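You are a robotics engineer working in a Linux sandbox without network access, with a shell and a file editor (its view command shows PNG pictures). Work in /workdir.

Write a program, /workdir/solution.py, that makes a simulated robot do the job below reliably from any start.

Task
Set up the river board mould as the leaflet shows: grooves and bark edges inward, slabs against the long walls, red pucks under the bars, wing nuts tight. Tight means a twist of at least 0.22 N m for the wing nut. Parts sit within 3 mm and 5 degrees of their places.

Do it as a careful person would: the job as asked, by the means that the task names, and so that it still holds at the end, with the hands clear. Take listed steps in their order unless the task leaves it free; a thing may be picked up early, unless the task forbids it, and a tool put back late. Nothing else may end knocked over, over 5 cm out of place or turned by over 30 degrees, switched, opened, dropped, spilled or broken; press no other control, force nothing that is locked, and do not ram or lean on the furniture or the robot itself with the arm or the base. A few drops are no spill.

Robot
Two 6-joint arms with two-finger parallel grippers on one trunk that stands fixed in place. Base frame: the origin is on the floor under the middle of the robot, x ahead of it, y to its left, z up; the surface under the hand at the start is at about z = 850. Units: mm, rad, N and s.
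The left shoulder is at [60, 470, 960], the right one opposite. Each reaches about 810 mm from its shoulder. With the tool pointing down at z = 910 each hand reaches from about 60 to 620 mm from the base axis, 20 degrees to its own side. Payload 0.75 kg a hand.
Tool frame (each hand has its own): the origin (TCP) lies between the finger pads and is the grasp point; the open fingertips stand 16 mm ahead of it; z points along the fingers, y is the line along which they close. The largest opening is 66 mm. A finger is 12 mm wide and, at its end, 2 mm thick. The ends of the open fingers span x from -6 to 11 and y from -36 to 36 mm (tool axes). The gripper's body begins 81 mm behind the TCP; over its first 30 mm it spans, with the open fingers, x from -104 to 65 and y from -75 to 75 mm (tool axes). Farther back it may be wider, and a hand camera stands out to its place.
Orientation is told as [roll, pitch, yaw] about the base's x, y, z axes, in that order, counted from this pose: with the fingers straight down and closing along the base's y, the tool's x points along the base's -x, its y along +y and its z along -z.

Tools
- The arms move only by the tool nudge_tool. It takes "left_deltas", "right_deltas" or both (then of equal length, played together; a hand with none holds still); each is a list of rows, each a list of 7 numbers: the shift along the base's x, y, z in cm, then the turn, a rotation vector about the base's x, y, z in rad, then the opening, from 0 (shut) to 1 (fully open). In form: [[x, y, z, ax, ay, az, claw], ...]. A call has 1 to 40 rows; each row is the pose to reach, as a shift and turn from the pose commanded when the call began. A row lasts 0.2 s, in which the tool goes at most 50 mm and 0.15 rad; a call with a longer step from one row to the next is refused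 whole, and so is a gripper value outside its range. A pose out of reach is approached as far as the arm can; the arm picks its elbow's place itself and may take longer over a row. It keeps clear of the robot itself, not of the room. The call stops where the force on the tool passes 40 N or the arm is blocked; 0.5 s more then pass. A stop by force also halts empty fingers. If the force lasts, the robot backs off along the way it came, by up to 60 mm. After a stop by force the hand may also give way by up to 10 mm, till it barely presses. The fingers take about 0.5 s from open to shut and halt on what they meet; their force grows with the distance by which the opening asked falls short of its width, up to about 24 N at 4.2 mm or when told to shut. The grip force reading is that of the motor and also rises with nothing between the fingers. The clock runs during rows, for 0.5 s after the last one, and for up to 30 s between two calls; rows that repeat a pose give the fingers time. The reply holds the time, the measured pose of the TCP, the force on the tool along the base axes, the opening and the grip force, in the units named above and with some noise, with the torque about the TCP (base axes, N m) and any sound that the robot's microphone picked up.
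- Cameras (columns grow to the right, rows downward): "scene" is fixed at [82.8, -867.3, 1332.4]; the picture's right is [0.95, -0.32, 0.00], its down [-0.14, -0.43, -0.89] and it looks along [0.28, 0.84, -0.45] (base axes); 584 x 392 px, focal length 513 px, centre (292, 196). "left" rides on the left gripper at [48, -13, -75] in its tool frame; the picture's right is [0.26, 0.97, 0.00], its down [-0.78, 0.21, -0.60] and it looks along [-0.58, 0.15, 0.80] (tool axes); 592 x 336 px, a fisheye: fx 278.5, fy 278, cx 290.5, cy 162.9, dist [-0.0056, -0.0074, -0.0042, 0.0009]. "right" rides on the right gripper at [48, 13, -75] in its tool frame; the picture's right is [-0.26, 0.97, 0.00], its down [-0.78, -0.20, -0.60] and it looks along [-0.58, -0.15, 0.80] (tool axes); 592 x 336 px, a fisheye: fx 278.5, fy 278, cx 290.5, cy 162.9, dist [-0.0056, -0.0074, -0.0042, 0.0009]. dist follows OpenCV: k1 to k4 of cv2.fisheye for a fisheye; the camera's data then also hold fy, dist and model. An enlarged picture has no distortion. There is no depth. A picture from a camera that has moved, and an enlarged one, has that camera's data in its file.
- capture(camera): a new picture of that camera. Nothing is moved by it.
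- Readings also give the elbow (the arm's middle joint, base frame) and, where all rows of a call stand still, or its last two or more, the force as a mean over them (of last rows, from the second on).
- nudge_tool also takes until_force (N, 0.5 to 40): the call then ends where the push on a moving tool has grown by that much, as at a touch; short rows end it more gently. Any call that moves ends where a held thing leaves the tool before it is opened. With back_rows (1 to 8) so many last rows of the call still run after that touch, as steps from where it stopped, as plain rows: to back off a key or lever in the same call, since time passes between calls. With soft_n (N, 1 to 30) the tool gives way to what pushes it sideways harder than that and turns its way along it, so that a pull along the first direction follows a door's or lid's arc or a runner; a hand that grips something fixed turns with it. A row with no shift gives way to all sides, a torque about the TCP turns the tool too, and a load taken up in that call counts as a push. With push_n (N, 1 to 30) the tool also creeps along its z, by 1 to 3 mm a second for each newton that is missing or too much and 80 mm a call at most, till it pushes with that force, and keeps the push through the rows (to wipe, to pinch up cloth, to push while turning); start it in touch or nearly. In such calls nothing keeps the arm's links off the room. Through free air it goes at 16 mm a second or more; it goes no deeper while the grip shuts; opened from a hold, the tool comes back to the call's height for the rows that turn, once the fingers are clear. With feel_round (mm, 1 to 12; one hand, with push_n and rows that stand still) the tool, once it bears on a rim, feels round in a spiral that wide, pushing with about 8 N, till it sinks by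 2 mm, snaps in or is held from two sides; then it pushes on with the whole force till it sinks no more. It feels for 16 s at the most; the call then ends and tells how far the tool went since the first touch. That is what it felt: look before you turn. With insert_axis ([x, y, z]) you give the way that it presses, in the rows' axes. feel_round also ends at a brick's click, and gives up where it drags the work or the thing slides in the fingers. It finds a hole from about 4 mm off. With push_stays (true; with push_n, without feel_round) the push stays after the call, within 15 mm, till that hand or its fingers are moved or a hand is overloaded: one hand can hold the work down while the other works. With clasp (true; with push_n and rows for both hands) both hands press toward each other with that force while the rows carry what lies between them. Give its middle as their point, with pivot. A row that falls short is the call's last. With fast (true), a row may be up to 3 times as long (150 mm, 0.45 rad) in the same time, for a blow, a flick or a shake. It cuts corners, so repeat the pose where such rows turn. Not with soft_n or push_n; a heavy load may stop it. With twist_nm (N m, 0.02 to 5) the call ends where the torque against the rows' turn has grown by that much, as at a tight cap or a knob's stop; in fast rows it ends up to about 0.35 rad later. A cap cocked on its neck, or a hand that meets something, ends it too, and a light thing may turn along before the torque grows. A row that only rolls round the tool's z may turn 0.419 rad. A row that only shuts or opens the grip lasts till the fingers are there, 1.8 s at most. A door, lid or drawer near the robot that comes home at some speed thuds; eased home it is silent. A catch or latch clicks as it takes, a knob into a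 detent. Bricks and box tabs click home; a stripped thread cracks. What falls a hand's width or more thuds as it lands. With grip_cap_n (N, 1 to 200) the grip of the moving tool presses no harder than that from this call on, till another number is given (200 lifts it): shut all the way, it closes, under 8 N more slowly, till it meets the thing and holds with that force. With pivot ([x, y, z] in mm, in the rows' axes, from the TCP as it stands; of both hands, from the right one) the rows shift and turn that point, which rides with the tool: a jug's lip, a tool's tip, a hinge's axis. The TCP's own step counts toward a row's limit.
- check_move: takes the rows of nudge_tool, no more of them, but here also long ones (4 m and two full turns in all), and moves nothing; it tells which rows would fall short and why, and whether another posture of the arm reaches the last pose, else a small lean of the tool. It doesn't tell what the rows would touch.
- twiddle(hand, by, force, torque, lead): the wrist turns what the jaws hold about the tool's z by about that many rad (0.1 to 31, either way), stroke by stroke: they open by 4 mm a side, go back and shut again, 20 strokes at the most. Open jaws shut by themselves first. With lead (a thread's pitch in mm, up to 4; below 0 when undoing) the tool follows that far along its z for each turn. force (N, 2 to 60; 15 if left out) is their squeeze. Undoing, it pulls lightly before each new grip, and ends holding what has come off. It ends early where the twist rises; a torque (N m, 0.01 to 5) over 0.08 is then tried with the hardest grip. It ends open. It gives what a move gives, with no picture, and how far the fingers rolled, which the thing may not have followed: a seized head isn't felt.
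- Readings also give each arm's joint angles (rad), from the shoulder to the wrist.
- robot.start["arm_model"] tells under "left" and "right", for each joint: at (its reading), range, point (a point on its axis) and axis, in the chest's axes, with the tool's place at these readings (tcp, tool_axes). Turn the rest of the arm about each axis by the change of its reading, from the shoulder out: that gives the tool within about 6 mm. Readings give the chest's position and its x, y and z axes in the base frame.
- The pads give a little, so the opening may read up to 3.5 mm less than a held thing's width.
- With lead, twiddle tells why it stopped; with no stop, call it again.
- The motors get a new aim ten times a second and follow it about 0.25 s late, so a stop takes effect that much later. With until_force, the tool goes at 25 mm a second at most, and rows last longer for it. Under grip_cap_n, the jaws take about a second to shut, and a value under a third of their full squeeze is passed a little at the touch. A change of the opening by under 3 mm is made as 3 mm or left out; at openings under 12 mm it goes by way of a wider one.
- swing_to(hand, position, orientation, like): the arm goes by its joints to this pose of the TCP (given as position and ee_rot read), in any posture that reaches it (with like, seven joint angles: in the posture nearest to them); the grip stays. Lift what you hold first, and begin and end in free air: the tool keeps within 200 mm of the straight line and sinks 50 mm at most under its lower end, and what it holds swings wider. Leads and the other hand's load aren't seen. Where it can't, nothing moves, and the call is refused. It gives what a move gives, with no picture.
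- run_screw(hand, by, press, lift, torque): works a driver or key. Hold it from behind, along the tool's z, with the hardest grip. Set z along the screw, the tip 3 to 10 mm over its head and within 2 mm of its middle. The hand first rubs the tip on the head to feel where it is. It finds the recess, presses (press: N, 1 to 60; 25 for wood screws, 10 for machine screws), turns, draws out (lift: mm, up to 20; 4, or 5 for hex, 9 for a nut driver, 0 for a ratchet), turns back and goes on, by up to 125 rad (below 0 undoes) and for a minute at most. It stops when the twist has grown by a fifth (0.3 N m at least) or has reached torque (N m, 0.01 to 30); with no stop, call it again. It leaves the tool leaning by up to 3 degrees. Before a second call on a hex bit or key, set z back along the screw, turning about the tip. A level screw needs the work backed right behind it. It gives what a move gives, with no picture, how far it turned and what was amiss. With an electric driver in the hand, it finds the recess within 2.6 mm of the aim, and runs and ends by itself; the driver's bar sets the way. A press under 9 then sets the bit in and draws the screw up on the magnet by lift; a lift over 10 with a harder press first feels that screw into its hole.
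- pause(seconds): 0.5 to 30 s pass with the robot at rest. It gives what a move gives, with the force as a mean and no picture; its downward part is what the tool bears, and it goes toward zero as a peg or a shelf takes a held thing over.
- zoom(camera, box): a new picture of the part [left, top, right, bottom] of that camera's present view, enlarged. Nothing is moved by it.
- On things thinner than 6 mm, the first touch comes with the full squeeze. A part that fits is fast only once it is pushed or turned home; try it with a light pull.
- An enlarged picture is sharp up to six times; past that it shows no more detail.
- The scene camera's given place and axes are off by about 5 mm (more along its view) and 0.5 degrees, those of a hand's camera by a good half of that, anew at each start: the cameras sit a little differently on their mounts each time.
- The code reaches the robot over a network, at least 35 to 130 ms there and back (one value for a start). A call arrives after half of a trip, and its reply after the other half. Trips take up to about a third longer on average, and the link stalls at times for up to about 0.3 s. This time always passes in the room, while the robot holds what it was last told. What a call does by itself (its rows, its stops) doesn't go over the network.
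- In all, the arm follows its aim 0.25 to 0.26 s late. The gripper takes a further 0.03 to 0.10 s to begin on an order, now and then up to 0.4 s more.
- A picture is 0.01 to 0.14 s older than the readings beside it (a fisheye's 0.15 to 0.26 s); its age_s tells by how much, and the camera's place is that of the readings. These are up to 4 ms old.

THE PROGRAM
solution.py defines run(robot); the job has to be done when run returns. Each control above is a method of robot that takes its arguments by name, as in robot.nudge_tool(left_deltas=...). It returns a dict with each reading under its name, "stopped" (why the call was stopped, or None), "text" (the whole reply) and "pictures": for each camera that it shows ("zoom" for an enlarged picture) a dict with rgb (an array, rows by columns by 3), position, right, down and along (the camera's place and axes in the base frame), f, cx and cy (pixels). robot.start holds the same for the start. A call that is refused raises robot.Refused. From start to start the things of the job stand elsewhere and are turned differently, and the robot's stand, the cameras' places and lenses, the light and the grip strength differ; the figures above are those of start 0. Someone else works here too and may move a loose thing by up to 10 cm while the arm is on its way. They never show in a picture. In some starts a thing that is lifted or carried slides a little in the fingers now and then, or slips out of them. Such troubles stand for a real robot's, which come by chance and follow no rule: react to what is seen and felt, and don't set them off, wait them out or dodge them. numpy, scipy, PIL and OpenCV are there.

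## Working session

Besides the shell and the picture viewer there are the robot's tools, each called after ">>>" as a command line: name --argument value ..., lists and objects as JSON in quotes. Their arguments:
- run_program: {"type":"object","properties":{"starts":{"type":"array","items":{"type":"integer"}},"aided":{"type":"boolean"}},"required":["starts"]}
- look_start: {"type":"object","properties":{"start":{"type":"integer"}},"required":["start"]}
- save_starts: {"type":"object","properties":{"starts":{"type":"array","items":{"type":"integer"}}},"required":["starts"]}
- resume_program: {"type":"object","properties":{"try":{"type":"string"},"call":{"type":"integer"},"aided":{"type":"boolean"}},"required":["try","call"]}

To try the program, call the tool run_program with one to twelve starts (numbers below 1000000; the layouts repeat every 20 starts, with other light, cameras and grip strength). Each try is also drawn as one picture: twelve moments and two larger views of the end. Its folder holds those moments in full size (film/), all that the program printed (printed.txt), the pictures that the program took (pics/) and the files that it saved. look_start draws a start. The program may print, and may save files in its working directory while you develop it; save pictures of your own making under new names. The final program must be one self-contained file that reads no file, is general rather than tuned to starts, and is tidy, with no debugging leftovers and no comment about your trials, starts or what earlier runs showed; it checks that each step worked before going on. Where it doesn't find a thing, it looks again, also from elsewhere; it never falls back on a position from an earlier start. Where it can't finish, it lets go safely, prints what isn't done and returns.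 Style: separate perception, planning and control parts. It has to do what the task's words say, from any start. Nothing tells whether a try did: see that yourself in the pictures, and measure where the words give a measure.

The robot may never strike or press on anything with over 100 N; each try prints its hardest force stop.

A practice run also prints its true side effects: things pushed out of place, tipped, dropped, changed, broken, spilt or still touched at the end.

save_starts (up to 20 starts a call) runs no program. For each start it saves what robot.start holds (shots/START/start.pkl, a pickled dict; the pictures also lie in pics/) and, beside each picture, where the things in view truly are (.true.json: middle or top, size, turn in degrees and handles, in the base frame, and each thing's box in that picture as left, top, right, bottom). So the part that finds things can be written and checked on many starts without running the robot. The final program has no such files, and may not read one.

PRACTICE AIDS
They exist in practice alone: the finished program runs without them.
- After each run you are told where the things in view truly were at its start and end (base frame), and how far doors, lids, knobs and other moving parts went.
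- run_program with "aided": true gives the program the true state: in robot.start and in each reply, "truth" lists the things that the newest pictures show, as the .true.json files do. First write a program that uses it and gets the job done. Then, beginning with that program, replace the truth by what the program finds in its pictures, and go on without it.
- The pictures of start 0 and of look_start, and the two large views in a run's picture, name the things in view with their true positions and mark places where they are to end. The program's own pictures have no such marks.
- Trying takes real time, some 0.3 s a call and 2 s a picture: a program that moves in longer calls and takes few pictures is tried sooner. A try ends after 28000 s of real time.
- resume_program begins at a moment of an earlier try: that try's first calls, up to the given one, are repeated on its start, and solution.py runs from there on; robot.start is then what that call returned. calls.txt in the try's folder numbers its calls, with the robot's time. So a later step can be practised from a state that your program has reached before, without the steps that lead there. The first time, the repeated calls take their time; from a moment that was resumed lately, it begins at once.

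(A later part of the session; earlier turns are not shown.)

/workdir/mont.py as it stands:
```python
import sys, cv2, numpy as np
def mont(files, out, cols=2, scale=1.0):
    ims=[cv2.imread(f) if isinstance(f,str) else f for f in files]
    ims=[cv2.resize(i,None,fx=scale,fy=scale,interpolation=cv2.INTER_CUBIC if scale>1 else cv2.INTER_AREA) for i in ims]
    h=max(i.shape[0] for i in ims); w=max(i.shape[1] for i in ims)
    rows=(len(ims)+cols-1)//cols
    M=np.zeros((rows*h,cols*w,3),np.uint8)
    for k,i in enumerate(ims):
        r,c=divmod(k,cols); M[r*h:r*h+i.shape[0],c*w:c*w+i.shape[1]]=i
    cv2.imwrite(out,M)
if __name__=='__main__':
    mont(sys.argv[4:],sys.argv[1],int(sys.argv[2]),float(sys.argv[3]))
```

View /workdir/tmp/s0.png

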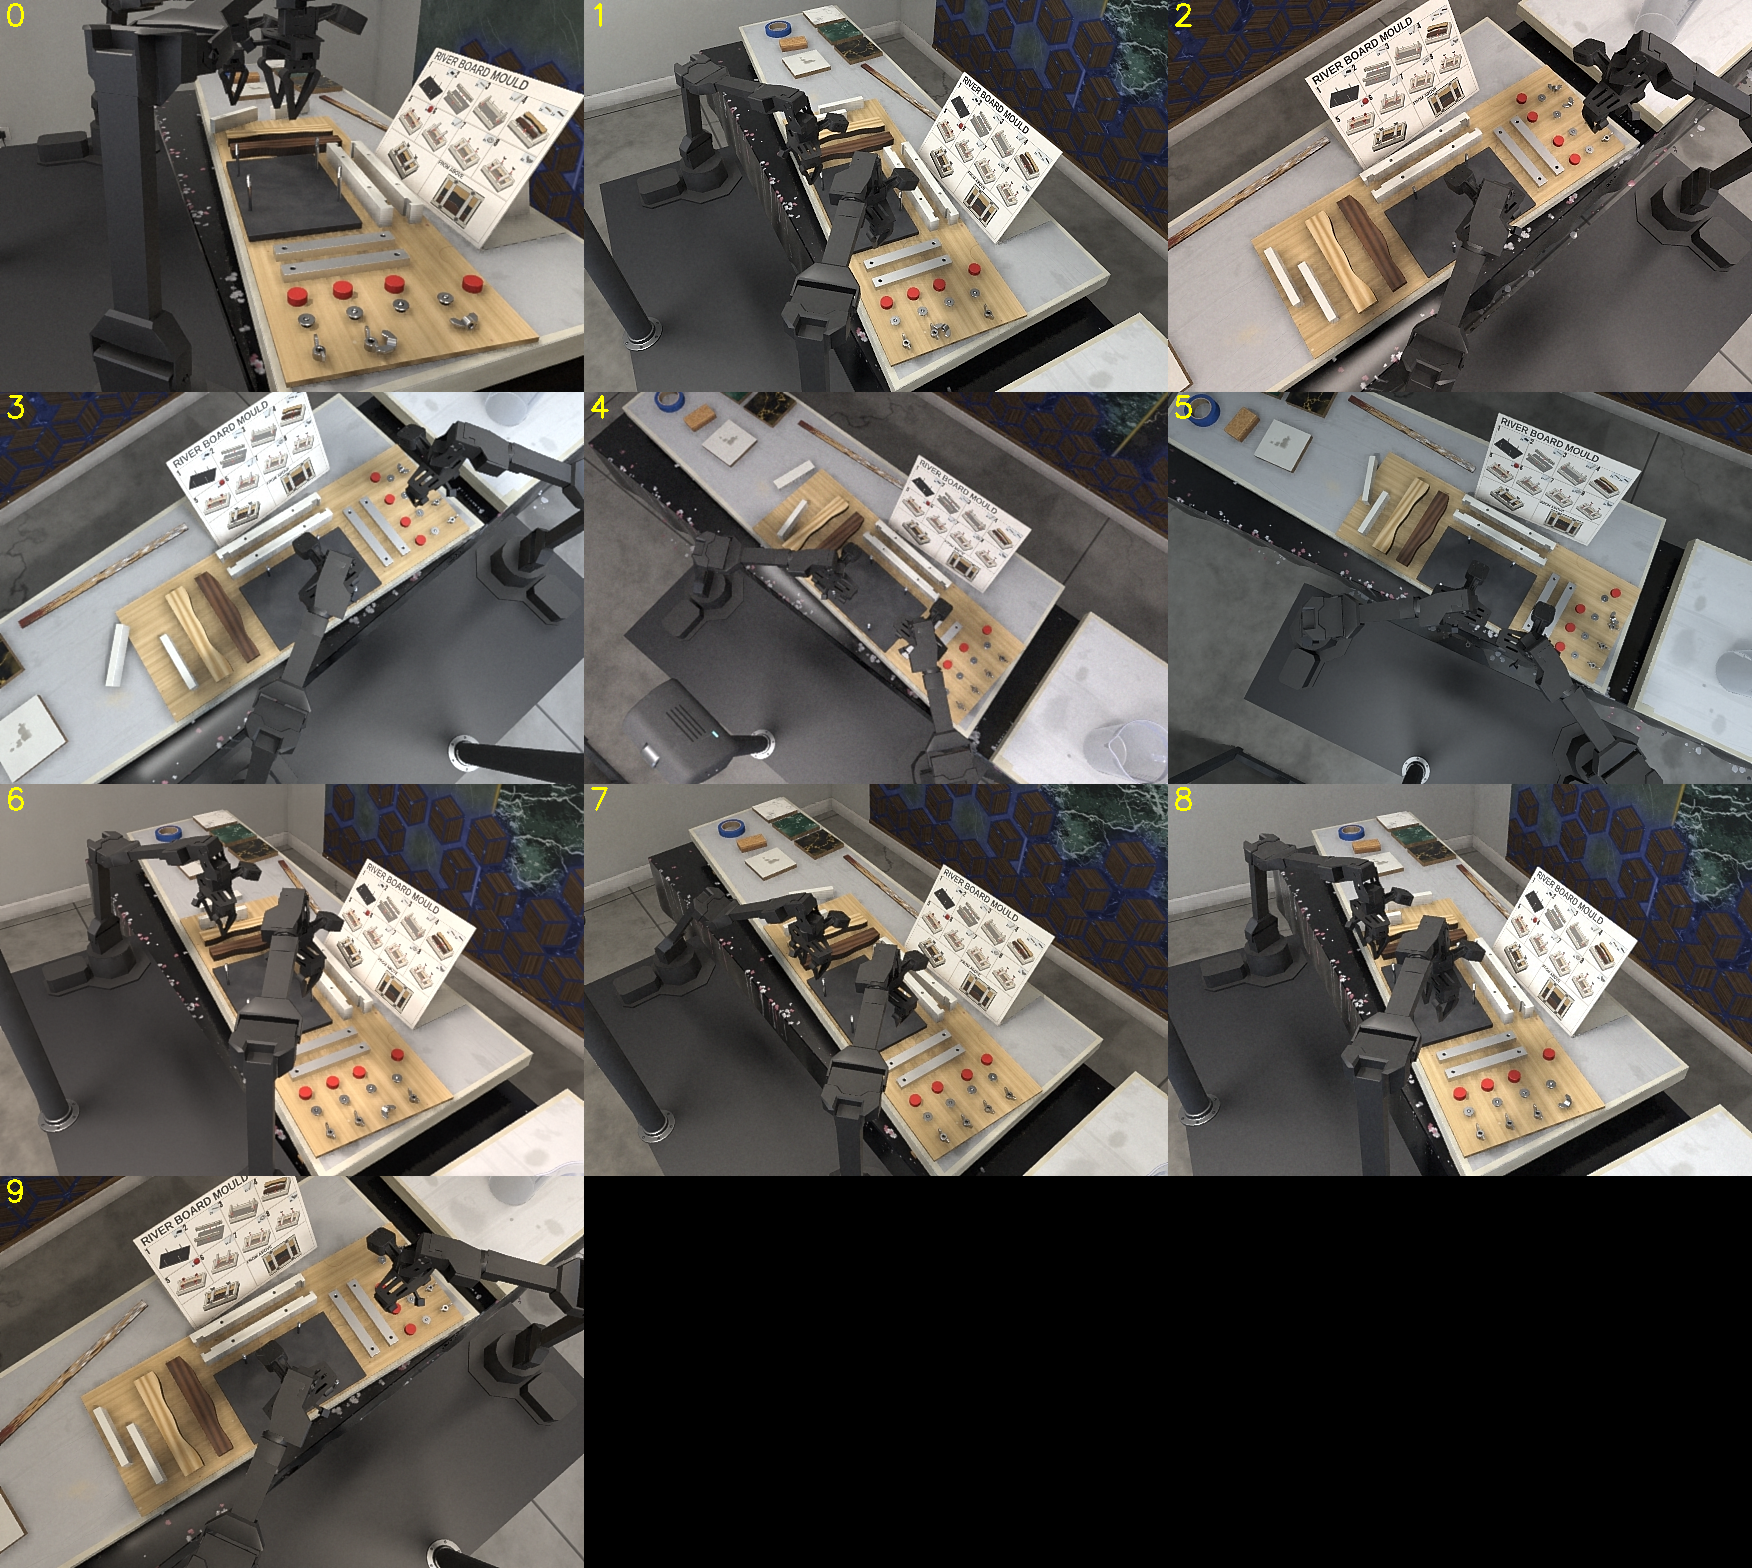

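View /workdir/tmp/s1.png

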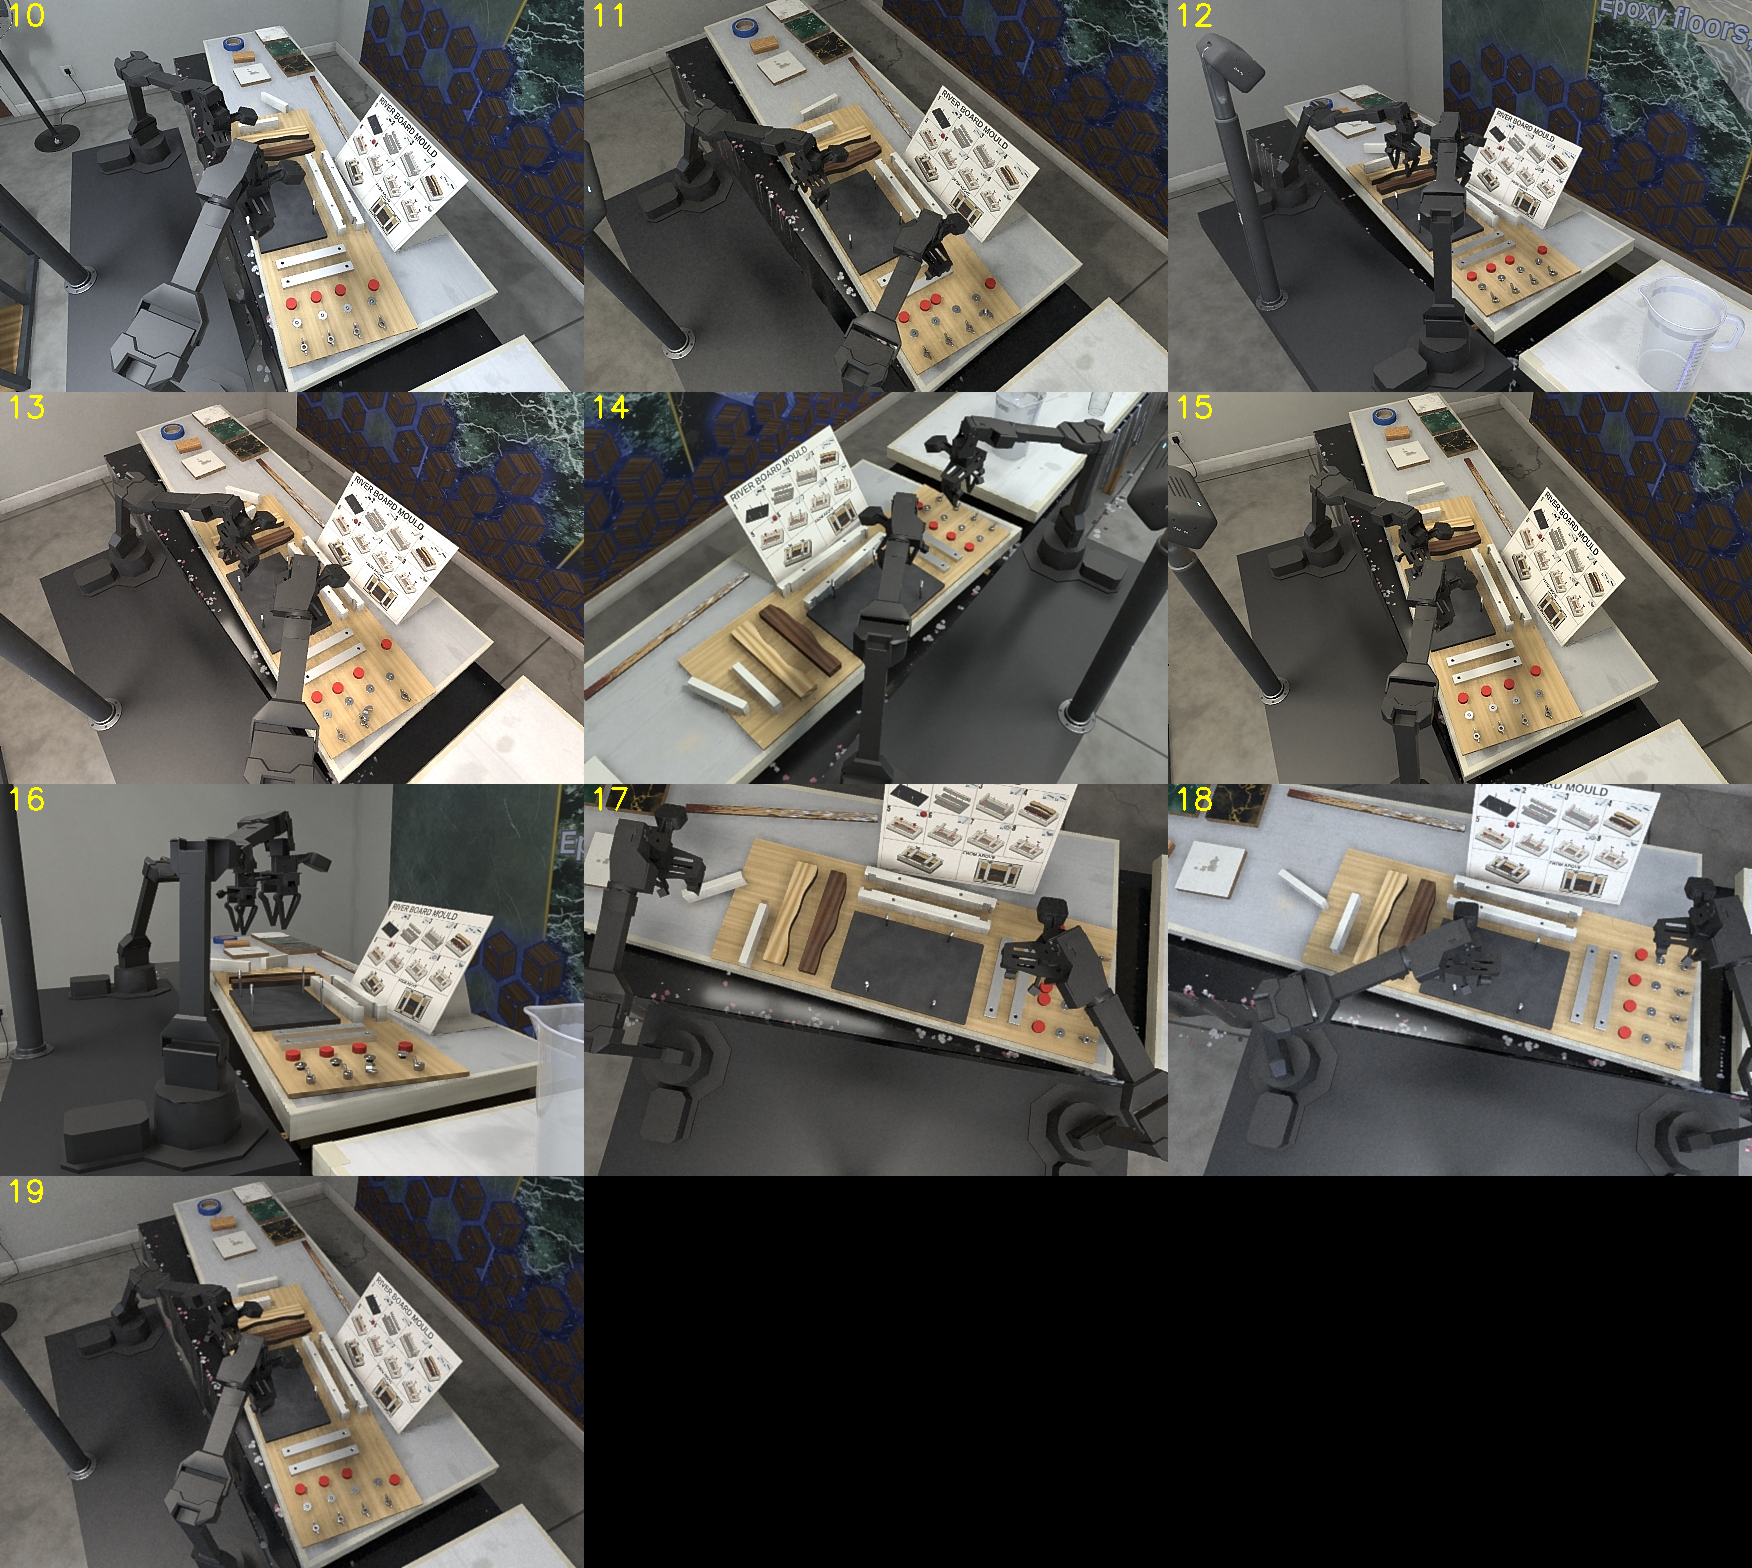

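```bash
cd /workdir; python3 - <<'E'
import json, numpy as np
names=set()
for s in range(20):
    T={}
    for c in ('scene','left','right'):
        for t in json.load(open(f'shots/{s}/pics/000_{c}.true.json'))['things']:
            T[(t['name'],tuple(t['centre']))]=t; names.add(t['name'])
    print('==',s)
    by={}
    for (n,c),t in T.items():
        by.setdefault(n,[]).append(f"{[int(x) for x in c]} y{t['yaw']:.0f}"+(f" t{t['tilt']}" if t['tilt'] else '')+(f" s{t['size']}" if 'slab' in n or 'nut' in n else ''))
    for n in sorted(by): print('  ',n,'; '.join(by[n]))
print(names)
E
```

```text
== 0
   ash slab [465, 341, 874] y174 s[278.0, 57.0, 25.0]
   clamp bar [390, -199, 870] y-96; [384, -259, 870] y-96
   end wall [379, 487, 882] y-62; [566, 546, 876] y-59 t7
   long mould wall [527, 10, 882] y-96; [586, 4, 882] y84
   pressure puck [283, -309, 869] y-96; [353, -316, 869] y-96; [433, -328, 869] y84; [546, -366, 869] y-24
   walnut slab [455, 250, 874] y174 s[278.0, 55.0, 25.0]
   wide washer [278, -361, 871] y-96; [347, -368, 871] y-96; [417, -375, 871] y-96; [487, -383, 871] y-96
== 1
   ash slab [515, 441, 874] y174 s[278.0, 57.0, 25.0]
   clamp bar [440, -99, 870] y-96; [434, -159, 870] y-96
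   end wall [483, 527, 882] y-96; [568, 571, 882] y-96
   long mould wall [577, 110, 882] y-96; [636, 104, 882] y84
   pressure puck [333, -209, 869] y-96; [403, -216, 869] y-96; [472, -223, 869] y-96; [577, -223, 869] y-26
   walnut slab [505, 350, 874] y174 s[278.0, 55.0, 25.0]
   wide washer [328, -261, 871] y-96; [397, -268, 871] y-96; [467, -275, 871] y-96; [537, -283, 871] y-96
== 2
   ash slab [515, 291, 874] y174 s[278.0, 57.0, 25.0]
   clamp bar [440, -249, 870] y-96; [434, -309, 870] y-96
   end wall [483, 377, 882] y-96; [568, 421, 882] y-96
   long mould wall [577, -40, 882] y-96; [636, -46, 882] y84
   pressure puck [333, -359, 869] y-96; [403, -366, 869] y-96; [507, -366, 869] y-17; [573, -386, 869] y-176
   walnut slab [505, 200, 874] y174 s[278.0, 55.0, 25.0]
   wide washer [328, -411, 871] y-96; [397, -419, 871] y-96; [467, -426, 871] y-96; [537, -433, 871] y-96
== 3
   ash slab [465, 341, 874] y174 s[278.0, 57.0, 25.0]
   clamp bar [390, -199, 870] y-96; [384, -259, 870] y-96
   end wall [433, 427, 882] y-96; [553, 543, 877] y45 t7
   long mould wall [527, 10, 882] y-96; [586, 4, 882] y84
   pressure puck [283, -309, 869] y-96; [353, -316, 869] y-96; [436, -331, 869] y6; [518, -349, 869] y44
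   walnut slab [455, 250, 874] y174 s[278.0, 55.0, 25.0]
   wide washer [278, -361, 871] y-96; [347, -368, 871] y-96; [417, -375, 871] y-96; [487, -383, 871] y-96
== 4
   ash slab [465, 341, 874] y174 s[278.0, 57.0, 25.0]
   clamp bar [390, -199, 870] y-96; [384, -259, 870] y-96
   end wall [429, 420, 882] y97; [578, 549, 860] y111 t90
   long mould wall [527, 10, 882] y-96; [586, 4, 882] y84
   pressure puck [283, -309, 869] y-96; [353, -316, 869] y-96; [432, -326, 869] y169; [529, -353, 869] y47
   walnut slab [455, 250, 874] y174 s[278.0, 55.0, 25.0]
   wide washer [278, -361, 871] y-96; [347, -368, 871] y-96; [417, -375, 871] y-96; [487, -383, 871] y-96
== 5
   ash slab [515, 391, 874] y174 s[278.0, 57.0, 25.0]
   clamp bar [440, -149, 870] y-96; [434, -209, 870] y-96
   end wall [483, 477, 882] y-96; [583, 543, 882] y-73
   long mould wall [577, 60, 882] y-96; [636, 54, 882] y84
   pressure puck [333, -259, 869] y-96; [403, -266, 869] y-96; [472, -273, 869] y-96; [568, -359, 869] y144
   walnut slab [505, 300, 874] y174 s[278.0, 55.0, 25.0]
   wide washer [328, -311, 871] y-96; [397, -319, 871] y-96; [467, -326, 871] y-96; [537, -333, 871] y-96
== 6
   ash slab [465, 391, 874] y174 s[278.0, 57.0, 25.0]
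   clamp bar [390, -149, 870] y-96; [384, -209, 870] y-96
   end wall [433, 477, 882] y-96; [480, 610, 860] y-94 t90
   long mould wall [527, 60, 882] y-96; [586, 54, 882] y84
   pressure puck [283, -259, 869] y-96; [353, -266, 869] y-96; [422, -273, 869] y-96; [534, -277, 869] y-113
   walnut slab [455, 300, 874] y174 s[278.0, 55.0, 25.0]
   wide washer [278, -311, 871] y-96; [347, -318, 871] y-96; [417, -326, 871] y-96; [487, -333, 871] y-96
== 7
   ash slab [515, 291, 874] y174 s[278.0, 57.0, 25.0]
   clamp bar [440, -249, 870] y-96; [434, -309, 870] y-96
   end wall [483, 377, 882] y-96; [591, 509, 870] y-115
   long mould wall [577, -40, 882] y-96; [622, -30, 882] y89
   pressure puck [333, -359, 869] y-96; [403, -366, 869] y-96; [489, -386, 869] y83; [565, -385, 869] y56
   walnut slab [505, 200, 874] y174 s[278.0, 55.0, 25.0]
   wide washer [328, -411, 871] y-96; [397, -418, 871] y-96; [467, -425, 871] y-96; [537, -433, 871] y-96
== 8
   ash slab [515, 391, 874] y174 s[278.0, 57.0, 25.0]
   clamp bar [440, -149, 870] y-96; [434, -209, 870] y-96
   end wall [417, 480, 882] y82; [564, 553, 882] y81
   long mould wall [577, 60, 882] y-96; [636, 54, 882] y84
   pressure puck [333, -259, 869] y-96; [403, -266, 869] y-96; [472, -273, 869] y-96; [587, -253, 869] y-71
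   walnut slab [505, 300, 874] y174 s[278.0, 55.0, 25.0]
   wide washer [328, -311, 871] y-96; [397, -319, 871] y-96; [467, -326, 871] y-96; [537, -333, 871] y-96
== 9
   ash slab [465, 341, 874] y174 s[278.0, 57.0, 25.0]
   clamp bar [390, -199, 870] y-96; [384, -259, 870] y-96
   end wall [433, 427, 882] y-96; [518, 471, 882] y-96
   long mould wall [527, 10, 882] y-96; [586, 4, 882] y84
   pressure puck [283, -309, 869] y-96; [353, -316, 869] y-96; [422, -323, 869] y-96; [540, -405, 869] y65
   walnut slab [455, 250, 874] y174 s[278.0, 55.0, 25.0]
   wide washer [278, -361, 871] y-96; [347, -368, 871] y-96; [417, -375, 871] y-96; [487, -383, 871] y-96
== 10
   ash slab [515, 341, 874] y174 s[278.0, 57.0, 25.0]
   clamp bar [440, -199, 870] y-96; [434, -259, 870] y-96
   end wall [483, 427, 882] y-96; [598, 559, 877] y22 t5
   long mould wall [577, 10, 882] y-96; [636, 4, 882] y84
   pressure puck [333, -309, 869] y-96; [403, -316, 869] y-96; [472, -323, 869] y-96; [565, -344, 869] y29
   walnut slab [505, 250, 874] y174 s[278.0, 55.0, 25.0]
   wide washer [328, -361, 871] y-96; [397, -368, 871] y-96; [467, -375, 871] y-96; [537, -383, 871] y-96
== 11
   ash slab [515, 341, 874] y174 s[278.0, 57.0, 25.0]
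   clamp bar [440, -199, 870] y-96; [434, -259, 870] y-96
   end wall [483, 427, 882] y-96; [581, 541, 870] y94
   long mould wall [577, 10, 882] y-96; [636, 4, 882] y84
   pressure puck [333, -309, 869] y-96; [403, -316, 869] y-96; [440, -319, 869] y114; [601, -373, 869] y-35
   walnut slab [505, 250, 874] y174 s[278.0, 55.0, 25.0]
   wide washer [328, -361, 871] y-96; [397, -368, 871] y-96; [467, -375, 871] y-96; [537, -383, 871] y-96
== 12
   ash slab [465, 341, 874] y174 s[278.0, 57.0, 25.0]
   clamp bar [390, -199, 870] y-96; [384, -259, 870] y-96
   end wall [433, 427, 882] y-96; [508, 548, 877] y42 t7
   long mould wall [526, 10, 882] y-96; [570, -31, 882] y-88
   pressure puck [283, -309, 869] y-96; [353, -316, 869] y-96; [422, -323, 869] y-96; [536, -351, 869] y102
   walnut slab [455, 250, 874] y174 s[278.0, 55.0, 25.0]
   wide washer [278, -361, 871] y-96; [347, -368, 871] y-96; [417, -375, 871] y-96; [487, -383, 871] y-96
== 13
   ash slab [465, 341, 874] y174 s[278.0, 57.0, 25.0]
   clamp bar [390, -199, 870] y-96; [384, -259, 870] y-96
   end wall [463, 415, 882] y95; [554, 529, 879] y-155 t7
   long mould wall [527, 10, 882] y-96; [586, 4, 882] y84
   pressure puck [283, -309, 869] y-96; [346, -322, 869] y161; [422, -323, 869] y-96; [551, -303, 869] y58
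   walnut slab [455, 250, 874] y174 s[278.0, 55.0, 25.0]
   wide washer [278, -361, 871] y-96; [347, -368, 871] y-96; [417, -376, 871] y-96; [487, -383, 871] y-96
== 14
   ash slab [465, 341, 874] y174 s[278.0, 57.0, 25.0]
   clamp bar [390, -199, 870] y-96; [384, -259, 870] y-96
   end wall [433, 427, 882] y-96; [489, 499, 882] y102
   long mould wall [508, -3, 882] y89; [586, 4, 882] y84
   pressure puck [283, -309, 869] y-96; [353, -316, 869] y-96; [422, -323, 869] y-96; [514, -373, 869] y-42
   walnut slab [455, 250, 874] y174 s[278.0, 55.0, 25.0]
   wide washer [278, -361, 871] y-96; [347, -368, 871] y-96; [417, -375, 871] y-96; [487, -383, 871] y-96
== 15
   ash slab [465, 391, 874] y174 s[278.0, 57.0, 25.0]
   clamp bar [390, -149, 870] y-96; [384, -209, 870] y-96
   end wall [433, 477, 882] y-96; [509, 617, 870] y90
   long mould wall [527, 60, 882] y-96; [586, 54, 882] y84
   pressure puck [283, -259, 869] y-96; [353, -266, 869] y-96; [422, -273, 869] y-96; [514, -266, 869] y3
   walnut slab [455, 300, 874] y174 s[278.0, 55.0, 25.0]
   wide washer [278, -311, 871] y-96; [347, -318, 871] y-96; [417, -325, 871] y-96; [487, -333, 871] y-96
== 16
   ash slab [465, 341, 874] y174 s[278.0, 57.0, 25.0]
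   clamp bar [390, -199, 870] y-96; [384, -259, 870] y-96
   end wall [370, 510, 882] y-133; [549, 539, 877] y-49 t7
   long mould wall [527, 10, 882] y-96; [586, 4, 882] y84
   pressure puck [283, -309, 869] y-96; [353, -316, 869] y-96; [422, -323, 869] y-96; [514, -351, 869] y-120
   walnut slab [455, 250, 874] y174 s[278.0, 55.0, 25.0]
   wide washer [278, -361, 871] y-96; [347, -368, 871] y-96; [417, -375, 871] y-96; [487, -383, 871] y-96
== 17
   ash slab [465, 291, 874] y174 s[278.0, 57.0, 25.0]
   clamp bar [390, -249, 870] y-96; [384, -309, 870] y-96
   end wall [388, 368, 882] y-96; [499, 502, 877] y-153 t6
   long mould wall [527, -40, 882] y-96; [586, -46, 882] y84
   pressure puck [283, -359, 869] y-96; [353, -366, 869] y-96; [385, -368, 869] y147; [542, -385, 869] y-2
   walnut slab [455, 200, 874] y174 s[278.0, 55.0, 25.0]
   wide washer [278, -411, 871] y-96; [347, -418, 871] y-96; [417, -426, 871] y-96; [487, -433, 871] y-96
== 18
   ash slab [465, 341, 874] y174 s[278.0, 57.0, 25.0]
   clamp bar [390, -199, 870] y-96; [384, -259, 870] y-96
   end wall [433, 427, 882] y-96; [510, 565, 877] y153 t5
   long mould wall [527, 10, 882] y-96; [586, 4, 882] y84
   pressure puck [283, -309, 869] y-96; [353, -316, 869] y-96; [422, -323, 869] y-96; [494, -334, 869] y62
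   walnut slab [455, 250, 874] y174 s[278.0, 55.0, 25.0]
   wide washer [278, -361, 871] y-96; [347, -368, 871] y-96; [417, -376, 871] y-96; [487, -383, 871] y-96
== 19
   ash slab [515, 291, 874] y174 s[278.0, 57.0, 25.0]
   clamp bar [440, -249, 870] y-96; [434, -309, 870] y-96
   end wall [483, 377, 882] y-96; [561, 485, 870] y83
   long mould wall [577, -40, 882] y-96; [636, -46, 882] y84
   pressure puck [333, -359, 869] y-96; [403, -366, 869] y-96; [472, -373, 869] y-96; [582, -447, 869] y29
   walnut slab [505, 200, 874] y174 s[278.0, 55.0, 25.0]
   wide washer [328, -411, 871] y-96; [397, -418, 871] y-96; [467, -425, 871] y-96; [537, -433, 871] y-96
{'long mould wall', 'end wall', 'wide washer', 'pressure puck', 'walnut slab', 'clamp bar', 'ash slab'}
```

>>> look_start --start 17

```text
clock: 0.0
left_position: [396.3, 470.0, 1110.0]
left_ee_rot: [0.002, 0.01, 0.002]
left_force: [0.3, 0.0, 0.7]
left_moment: [-0.05, 0.02, 0.0]
left_width: 66.0
left_finger_force: 0.2
left_joint angles: [0.002, -0.058, 0.0, 1.473, -0.002, 1.737, 0.003]
left_elbow: [102.0, 470.1, 1263.0]
right_position: [328.8, -258.2, 1114.9]
right_ee_rot: [-0.007, 0.009, 0.0]
right_force: [-0.9, -0.2, -0.4]
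right_moment: [0.01, -0.02, 0.0]
right_width: 66.0
right_finger_force: 0.1
right_joint angles: [0.667, -0.035, 0.0, 1.429, 0.002, 1.759, 0.665]
right_elbow: [98.0, -440.2, 1262.0]
chest position: [-0.1, 0.2, 960.0]
chest axes: [[1.0, -0.0002, 0.0], [0.0002, 1.0, 0.0], [0.0, 0.0, 1.0]]
pictures: runs/003_start17/pics/000_scene.png, runs/003_start17/pics/000_right.png, runs/003_start17/pics/000_left.png
```

```bash
cd /workdir; python3 mont.py tmp/a.png 2 1.5 runs/003_start17/pics/000_scene.png runs/003_start17/pics/000_right.png runs/003_start17/pics/000_left.png
```

```text
(no output)
```

View /workdir/tmp/a.png

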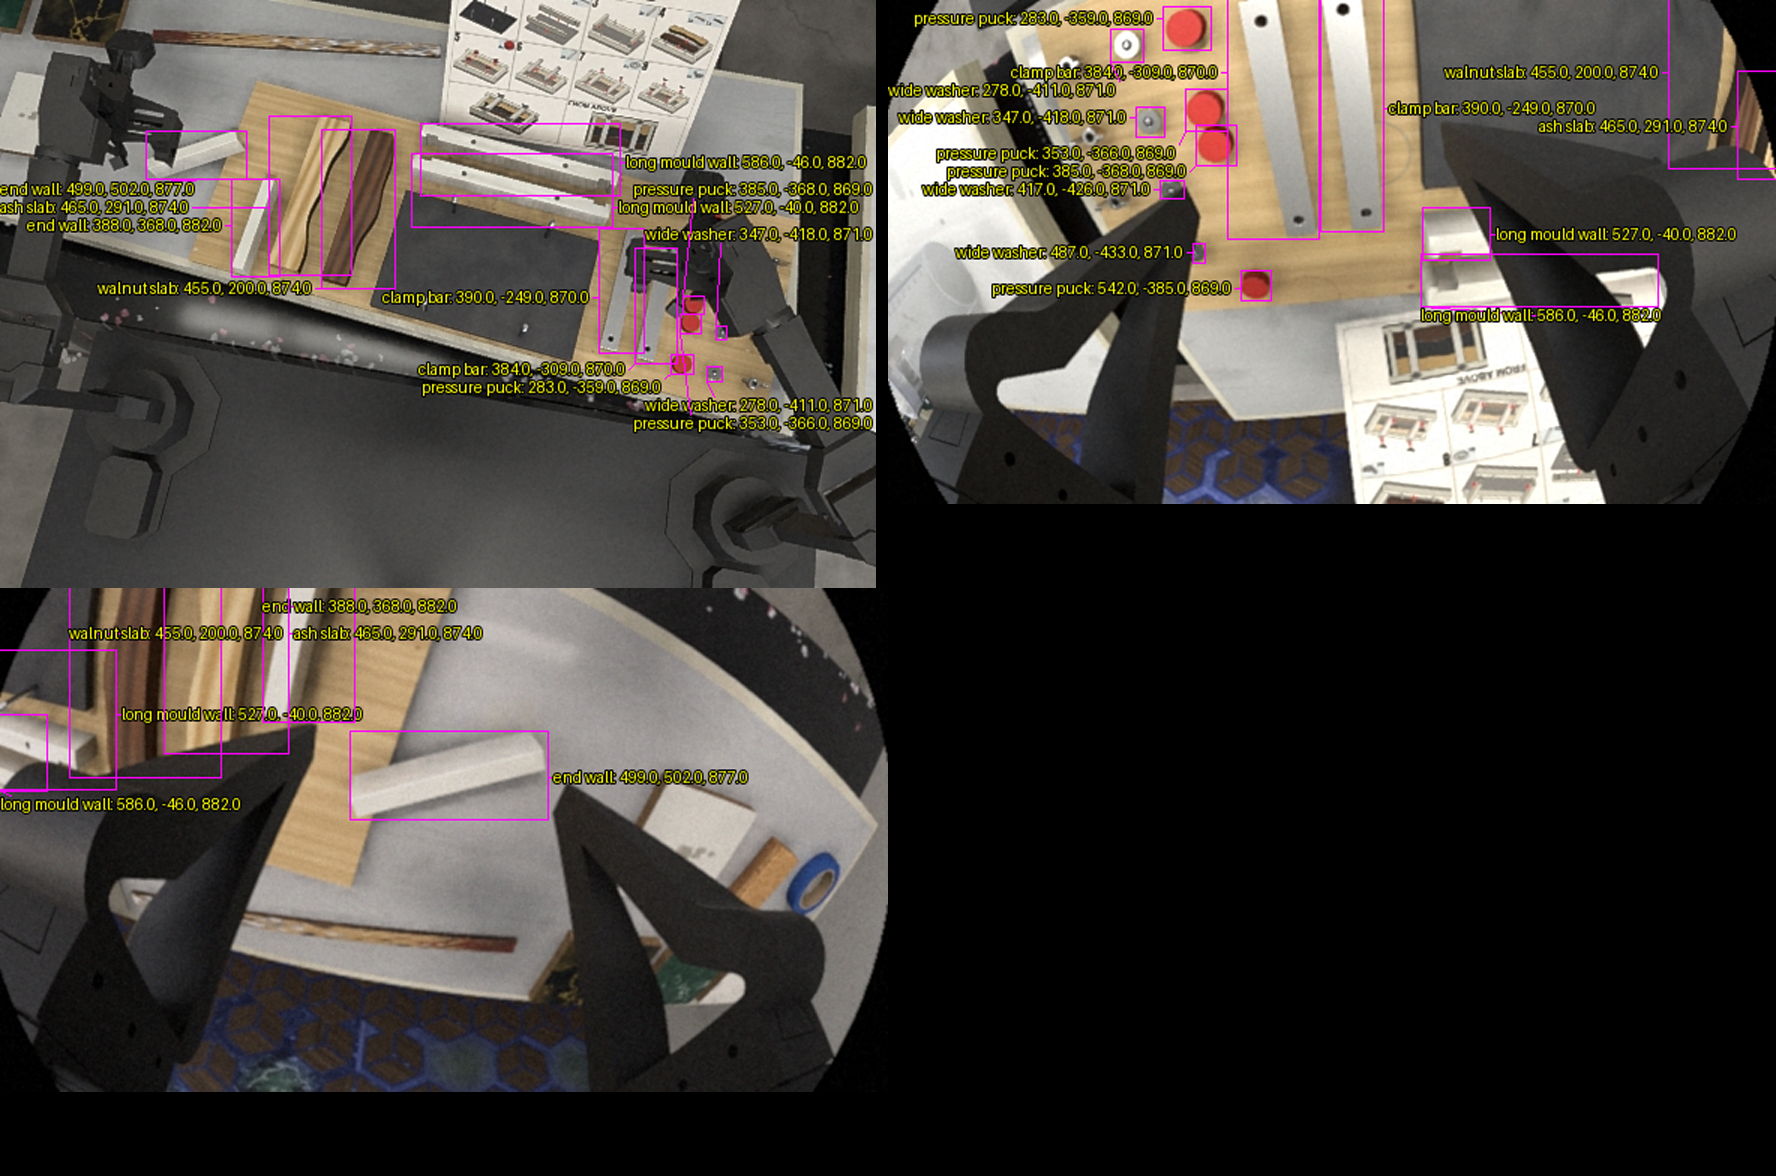

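```bash
cd /workdir; cat > dev.py <<'E'
import numpy as np, time, pickle, os
from scipy.spatial.transform import Rotation as Rot
R0=np.diag([-1.,1,-1])
def rot(v): return Rot.from_rotvec(v).as_matrix()
def rvec(R): return Rot.from_matrix(R).as_rotvec()
def from_rpy(e): return Rot.from_euler('xyz',e).as_matrix()@R0
def to_rpy(R): return Rot.from_matrix(R@R0).as_euler('xyz')
def Rz(a): return rot([0,0,a])
class Dev:
    def __init__(s,robot):
        s.r=robot; s.last=robot.start; s.log=[]; s.n=0
        s.cmd={h:s.pose(h) for h in ('left','right')}
        s.claw={h:min(1,robot.start[h+'_width']/66) for h in ('left','right')}
    def pose(s,h): return np.array(s.last[h+'_position']),from_rpy(s.last[h+'_ee_rot'])
    def call(s,name,**k):
        t=time.time(); r=getattr(s.r,name)(**k); s.n+=1
        if 'left_position' in r: s.last=r
        s.log.append((name,k,{a:b for a,b in r.items()},{h:s.cmd[h] for h in s.cmd},time.time()-t))
        return r
    def move(s,h,p,R=None,claw=None,step=35,rstep=0.12,hold=0,**k):
        p0,Ra=s.cmd[h]; R=Ra if R is None else R; p=np.array(p,float)
        w=rvec(R@Ra.T); n=max(1,int(np.ceil(max(np.linalg.norm(p-p0)/step,np.linalg.norm(w)/rstep))))
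        if claw is not None: s.claw[h]=claw
        rows=[[*((p-p0)*(i/n)/10),*(w*i/n),s.claw[h]] for i in range(1,n+1)]
        rows+= [rows[-1]]*hold
        s.cmd[h]=(p,R)
        return s.call('nudge_tool',**{h+'_deltas':[[float(x) for x in r] for r in rows]},**k)
    def save(s,name='log.pkl'):
        pickle.dump((s.r.start,s.log),open(name,'wb'))
E
cat > solution.py <<'E'
import sys,os,time
sys.path.insert(0,'/workdir')
from dev import *
def run(robot):
    print(os.getcwd(), os.cpu_count())
    d=Dev(robot)
    r=d.move('left',[330,420,1080]); print(r['text'], r['pictures'].keys(), r.keys())
    r=d.move('right',[330,-420,1120]); print(r['text'])
    r=d.call('capture',camera='scene'); print(r['text'])
    for y in range(100,300,60):
        for x in range(200,450,90):
            d.call('zoom',camera='scene',box=[x,y,x+97,y+65])
    r=d.call('zoom',camera='right',box=[0,0,592,336]); print(r['text'],{k:(v if k!='rgb' else v.shape) for k,v in r['pictures']['zoom'].items()})
    r=d.call('zoom',camera='right',box=[150,0,450,200]); print(r['text'],{k:(v if k!='rgb' else v.shape) for k,v in r['pictures']['zoom'].items()})
    r=d.call('zoom',camera='right',box=[250,100,350,200]); print(r['text'],{k:(v if k!='rgb' else v.shape) for k,v in r['pictures']['zoom'].items()})
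    r=d.call('check_move',right_deltas=[[30,42,-20,0,0,0,1]]); print(r)
    for l in d.log: print(l[0],round(l[-1],2))
    d.save()
E
```

```text
(no output)
```

>>> run_program --starts '[17]' --aided true

```text
start 17: the program ran to its end; ended at 5 s after 19 calls; force stops 0; side effects: none; picture: runs/004_start17/film.png
truly, at the start (base frame, mm): long mould wall middle [527.0, -40.0, 882.0], turned -96.0 degrees; end wall middle [388.0, 368.0, 882.0], turned -96.0 degrees; clamp bar middle [390.0, -249.0, 870.0], turned -96.0 degrees; long mould wall middle [586.0, -46.0, 882.0], turned 84.0 degrees; end wall middle [499.0, 502.0, 877.0], turned -153.0 degrees; clamp bar middle [384.0, -309.0, 870.0], turned -96.0 degrees; walnut slab middle [455.0, 200.0, 874.0], turned 174.0 degrees; ash slab middle [465.0, 291.0, 874.0], turned 174.0 degrees; pressure puck middle [283.0, -359.0, 869.0], turned -96.0 degrees; wide washer middle [278.0, -411.0, 871.0], turned -96.0 degrees; pressure puck middle [353.0, -366.0, 869.0], turned -96.0 degrees; wide washer middle [347.0, -418.0, 871.0], turned -96.0 degrees; pressure puck middle [385.0, -368.0, 869.0], turned 147.0 degrees; wide washer middle [417.0, -426.0, 871.0], turned -96.0 degrees; pressure puck middle [542.0, -385.0, 869.0], turned -2.0 degrees; wide washer middle [487.0, -433.0, 871.0], turned -96.0 degrees
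truly, at the end (base frame, mm): long mould wall middle [527.0, -40.0, 882.0], turned -96.0 degrees; end wall middle [388.0, 368.0, 882.0], turned -96.0 degrees; clamp bar middle [390.0, -249.0, 870.0], turned -96.0 degrees; long mould wall middle [586.0, -46.0, 882.0], turned 84.0 degrees; end wall middle [499.0, 502.0, 877.0], turned -153.0 degrees; clamp bar middle [384.0, -309.0, 870.0], turned -96.0 degrees; walnut slab middle [455.0, 200.0, 874.0], turned 174.0 degrees; ash slab middle [465.0, 291.0, 874.0], turned 174.0 degrees; pressure puck middle [283.0, -359.0, 869.0], turned -96.0 degrees; wide washer middle [278.0, -411.0, 871.0], turned -96.0 degrees; pressure puck middle [353.0, -366.0, 869.0], turned -96.0 degrees; wide washer middle [347.0, -418.0, 871.0], turned -96.0 degrees; pressure puck middle [385.0, -368.0, 869.0], turned 147.0 degrees; wide washer middle [417.0, -426.0, 871.0], turned -96.0 degrees; pressure puck middle [542.0, -385.0, 869.0], turned -2.0 degrees; wide washer middle [487.0, -433.0, 871.0], turned -96.0 degrees
[{'name': 'long mould wall', 'centre': [527.0, -40.0, 882.0], 'size': [340.0, 25.0, 40.0], 'yaw': -96.0, 'tilt': 0, 'foot_top_z': [862.0, 902.0]}, {'name': 'end wall', 'centre': [388.0, 368.0, 882.0], 'size': [20.0, 162.0, 40.0], 'yaw': -96.0, 'tilt': 0, 'foot_top_z': [862.0, 902.0]}, {'name': 'clamp bar', 'centre': [390.0, -249.0, 870.0], 'size': [28.0, 210.0, 16.0], 'yaw': -96.0, 'tilt': 0, 'foot_top_z': [862.0, 878.0]}, {'name': 'long mould wall', 'centre': [586.0, -46.0, 882.0], 'size': [340.0, 25.0, 40.0], 'yaw': 84.0, 'tilt': 0, 'foot_top_z': [862.0, 902.0]}, {'name': 'end wall', 'centre': [499.0, 502.0, 877.0], 'size': [20.0, 162.0, 40.0], 'yaw': -153.0, 'tilt': 6, 'foot_top_z': [850.0, 905.0]}, {'name': 'clamp bar',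 'centre': [384.0, -309.0, 870.0], 'size': [28.0, 210.0, 16.0], 'yaw': -96.0, 'tilt': 0, 'foot_top_z': [862.0, 878.0]}, {'name': 'walnut slab', 'centre': [455.0, 200.0, 874.0], 'size': [278.0, 55.0, 25.0], 'yaw': 174.0, 'tilt': 0, 'foot_top_z': [862.0, 887.0]}, {'name': 'ash slab', 'centre': [465.0, 291.0, 874.0], 'size': [278.0, 57.0, 25.0], 'yaw': 174.0, 'tilt': 0, 'foot_top_z': [862.0, 887.0]}, {'name': 'pressure puck', 'centre': [283.0, -359.0, 869.0], 'size': [30.0, 30.0, 15.0], 'yaw': -96.0, 'tilt': 0, 'foot_top_z': [862.0, 877.0]}, {'name': 'wide washer', 'centre': [278.0, -411.0, 871.0], 'size': [24.0, 23.0, 2.0], 'yaw': -96.0, 'tilt': 0, 'foot_top_z': [870.0, 872.0]}, {'name': 'pressure puck', 'centre': [353.0, -366.0, 869.0], 'size': [30.0, 30.0, 15.0], 'yaw': -96.0, 'tilt': 0, 'foot_top_z': [862.0, 877.0]}, {'name': 'wide washer', 'centre': [347.0, -418.0, 871.0], 'size': [24.0, 23.0, 2.0], 'yaw': -96.0, 'tilt': 0, 'foot_top_z': [870.0, 872.0]}, {'name': 'pressure puck', 'centre': [385.0, -368.0, 869.0], 'size': [30.0, 30.0, 15.0], 'yaw': 147.0, 'tilt': 0, 'foot_top_z': [862.0, 877.0]}, {'name': 'wide washer', 'centre': [417.0, -426.0, 871.0], 'size': [24.0, 23.0, 2.0], 'yaw': -96.0, 'tilt': 0, 'foot_top_z': [870.0, 872.0]}, {'name': 'pressure puck', 'centre': [542.0, -385.0, 869.0], 'size': [30.0, 30.0, 15.0], 'yaw': -2.0, 'tilt': 0, 'foot_top_z': [862.0, 877.0]}, {'name': 'wide washer', 'centre': [487.0, -433.0, 871.0], 'size': [24.0, 23.0, 2.0], 'yaw': -96.0, 'tilt': 0, 'foot_top_z': [870.0, 872.0]}], 'pictures': {}}
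nudge_tool 0.81
nudge_tool 0.73
capture 0.56
zoom 0.51
zoom 0.48
zoom 0.45
zoom 0.42
zoom 0.42
zoom 0.38
zoom 0.42
zoom 0.47
zoom 0.4
zoom 0.39
zoom 0.36
zoom 0.41
zoom 1.26
zoom 0.79
zoom 0.71
check_move 0.21
```

```bash
cd /workdir; ls runs runs/004*; cat runs/004*/printed.txt
```

```text
runs:
002_start0
003_start17
004_start17

runs/004_start17:
calls.txt
film
film.png
log.pkl
pics
printed.txt
solution.py
/workdir/runs/004_start17 2
clock: 1.2
left_position: [333.4, 419.8, 1079.3]
left_ee_rot: [0.009, 0.021, 0.003]
left_force: [4.9, -1.6, 2.9]
left_moment: [0.0, 0.09, -0.02]
left_width: 66.0
left_finger_force: 0.1
left_joint angles: [0.185, -0.251, 0.0, 1.777, -0.005, 1.639, 0.187]
left_elbow: [43.0, 473.0, 1265.1]
right_position: [328.9, -258.1, 1114.9]
right_ee_rot: [-0.007, 0.009, 0.0]
right_force: [0.8, -0.3, 0.5]
right_moment: [0.01, 0.03, 0.02]
right_width: 66.0
right_finger_force: 0.1
right_joint angles: [0.667, -0.035, 0.0, 1.429, 0.002, 1.759, 0.665]
right_elbow: [99.0, -439.9, 1261.9]
left joints allow a turn about the tool's z of: [3.142, -2.793]
chest position: [-0.1, 0.2, 960.0]
chest axes: [[1.0, 0.0, 0.0], [0.0, 1.0, 0.0], [0.0, 0.0, 1.0]] dict_keys([]) dict_keys(['stopped', 'text', 'clock', 'left_position', 'left_ee_rot', 'left_force', 'left_moment', 'left_width', 'left_finger_force', 'left_joint angles', 'left_elbow', 'right_position', 'right_ee_rot', 'right_force', 'right_moment', 'right_width', 'right_finger_force', 'right_joint angles', 'right_elbow', "left joints allow a turn about the tool's z of", 'chest position', 'chest axes', 'truth', 'pictures'])
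clock: 2.8
left_position: [332.5, 419.2, 1078.2]
left_ee_rot: [0.009, 0.023, 0.002]
left_force: [5.8, -0.4, 2.2]
left_moment: [0.0, 0.12, -0.02]
left_width: 66.0
left_finger_force: 0.1
left_joint angles: [0.188, -0.255, 0.0, 1.784, -0.005, 1.637, 0.188]
left_elbow: [41.8, 472.8, 1265.0]
right_position: [334.6, -418.5, 1118.4]
right_ee_rot: [-0.002, 0.014, 0.001]
right_force: [6.4, 0.6, 2.0]
right_moment: [-0.01, -0.11, 0.02]
right_width: 66.0
right_finger_force: 0.1
right_joint angles: [0.185, -0.237, 0.0, 1.632, 0.0, 1.763, 0.183]
right_elbow: [47.2, -471.9, 1265.9]
right joints allow a turn about the tool's z of: [2.793, -3.142]
chest position: [-0.1, 0.2, 960.0]
chest axes: [[1.0, 0.0, 0.0], [0.0, 1.0, 0.0], [0.0, 0.0, 1.0]]
taken
0.50 times; it has an f, cx and cy of its own {'position': array([ 288.1, -405.5, 1193.9]), 'right': array([ 0.2565,  0.9666, -0.0049]), 'down': array([ 0.7843, -0.2052,  0.5854]), 'along': array([ 0.5648, -0.1539, -0.8107]), 'f': 138.0, 'cx': 295.8, 'cy': 295.8, 'age_s': 0.196, 'rgb': (592, 592, 3)}
1.52 times; it has an f, cx and cy of its own {'position': array([ 288. , -405.6, 1193.9]), 'right': array([ 0.2565,  0.9666, -0.0049]), 'down': array([ 0.7844, -0.2052,  0.5854]), 'along': array([ 0.5648, -0.154 , -0.8108]), 'f': 422.1, 'cx': 271.6, 'cy': 427.6, 'age_s': 0.203, 'rgb': (592, 592, 3)}
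5.74 times; it has an f, cx and cy of its own {'position': array([ 288. , -405.6, 1193.9]), 'right': array([ 0.2565,  0.9666, -0.0049]), 'down': array([ 0.7844, -0.2052,  0.5853]), 'along': array([ 0.5647, -0.154 , -0.8108]), 'f': 1597.8, 'cx': 238.1, 'cy': 373.9, 'age_s': 0.186, 'rgb': (592, 592, 3)}
{'stopped': None, 'text': 'right hand would fall short: row 1 (row 1: the arm is stretched; short by 200.0 mm and 0.0 rad; no clear posture reaches the last pose from here)', 'right hand would fall short': 'row 1 (row 1: the arm is stretched; short by 200.0 mm and 0.0 rad; no clear posture reaches the last pose from here)', 'truth': [{'name': 'long mould wall', 'centre': [527.0, -40.0, 882.0], 'size': [340.0, 25.0, 40.0], 'yaw': -96.0, 'tilt': 0, 'foot_top_z': [862.0, 902.0]}, {'name': 'end wall', 'centre': [388.0, 368.0, 882.0], 'size': [20.0, 162.0, 40.0], 'yaw': -96.0, 'tilt': 0, 'foot_top_z': [862.0, 902.0]}, {'name': 'clamp bar', 'centre': [390.0, -249.0, 870.0], 'size': [28.0, 210.0, 16.0], 'yaw': -96.0, 'tilt': 0, 'foot_top_z': [862.0, 878.0]}, {'name': 'long mould wall', 'centre': [586.0, -46.0, 882.0], 'size': [340.0, 25.0, 40.0], 'yaw': 84.0, 'tilt': 0, 'foot_top_z': [862.0, 902.0]}, {'name': 'end wall', 'centre': [499.0, 502.0, 877.0], 'size': [20.0, 162.0, 40.0], 'yaw': -153.0, 'tilt': 6, 'foot_top_z': [850.0, 905.0]}, {'name': 'clamp bar', 'centre': [384.0, -309.0, 870.0], 'size': [28.0, 210.0, 16.0], 'yaw': -96.0, 'tilt': 0, 'foot_top_z': [862.0, 878.0]}, {'name': 'walnut slab', 'centre': [455.0, 200.0, 874.0], 'size': [278.0, 55.0, 25.0], 'yaw': 174.0, 'tilt': 0, 'foot_top_z': [862.0, 887.0]}, {'name': 'ash slab', 'centre': [465.0, 291.0, 874.0], 'size': [278.0, 57.0, 25.0], 'yaw': 174.0, 'tilt': 0, 'foot_top_z': [862.0, 887.0]}, {'name': 'pressure puck', 'centre':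 [283.0, -359.0, 869.0], 'size': [30.0, 30.0, 15.0], 'yaw': -96.0, 'tilt': 0, 'foot_top_z': [862.0, 877.0]}, {'name': 'wide washer', 'centre': [278.0, -411.0, 871.0], 'size': [24.0, 23.0, 2.0], 'yaw': -96.0, 'tilt': 0, 'foot_top_z': [870.0, 872.0]}, {'name': 'pressure puck', 'centre': [353.0, -366.0, 869.0], 'size': [30.0, 30.0, 15.0], 'yaw': -96.0, 'tilt': 0, 'foot_top_z': [862.0, 877.0]}, {'name': 'wide washer', 'centre': [347.0, -418.0, 871.0], 'size': [24.0, 23.0, 2.0], 'yaw': -96.0, 'tilt': 0, 'foot_top_z': [870.0, 872.0]}, {'name': 'pressure puck', 'centre': [385.0, -368.0, 869.0], 'size': [30.0, 30.0, 15.0], 'yaw': 147.0, 'tilt': 0, 'foot_top_z': [862.0, 877.0]}, {'name': 'wide washer', 'centre': [417.0, -426.0, 871.0], 'size': [24.0, 23.0, 2.0], 'yaw': -96.0, 'tilt': 0, 'foot_top_z': [870.0, 872.0]}, {'name': 'pressure puck', 'centre': [542.0, -385.0, 869.0], 'size': [30.0, 30.0, 15.0], 'yaw': -2.0, 'tilt': 0, 'foot_top_z': [862.0, 877.0]}, {'name': 'wide washer', 'centre': [487.0, -433.0, 871.0], 'size': [24.0, 23.0, 2.0], 'yaw': -96.0, 'tilt': 0, 'foot_top_z': [870.0, 872.0]}], 'pictures': {}}
nudge_tool 0.81
nudge_tool 0.73
capture 0.56
zoom 0.51
zoom 0.48
zoom 0.45
zoom 0.42
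zoom 0.42
zoom 0.38
zoom 0.42
zoom 0.47
zoom 0.4
zoom 0.39
zoom 0.36
zoom 0.41
zoom 1.26
zoom 0.79
zoom 0.71
check_move 0.21
```

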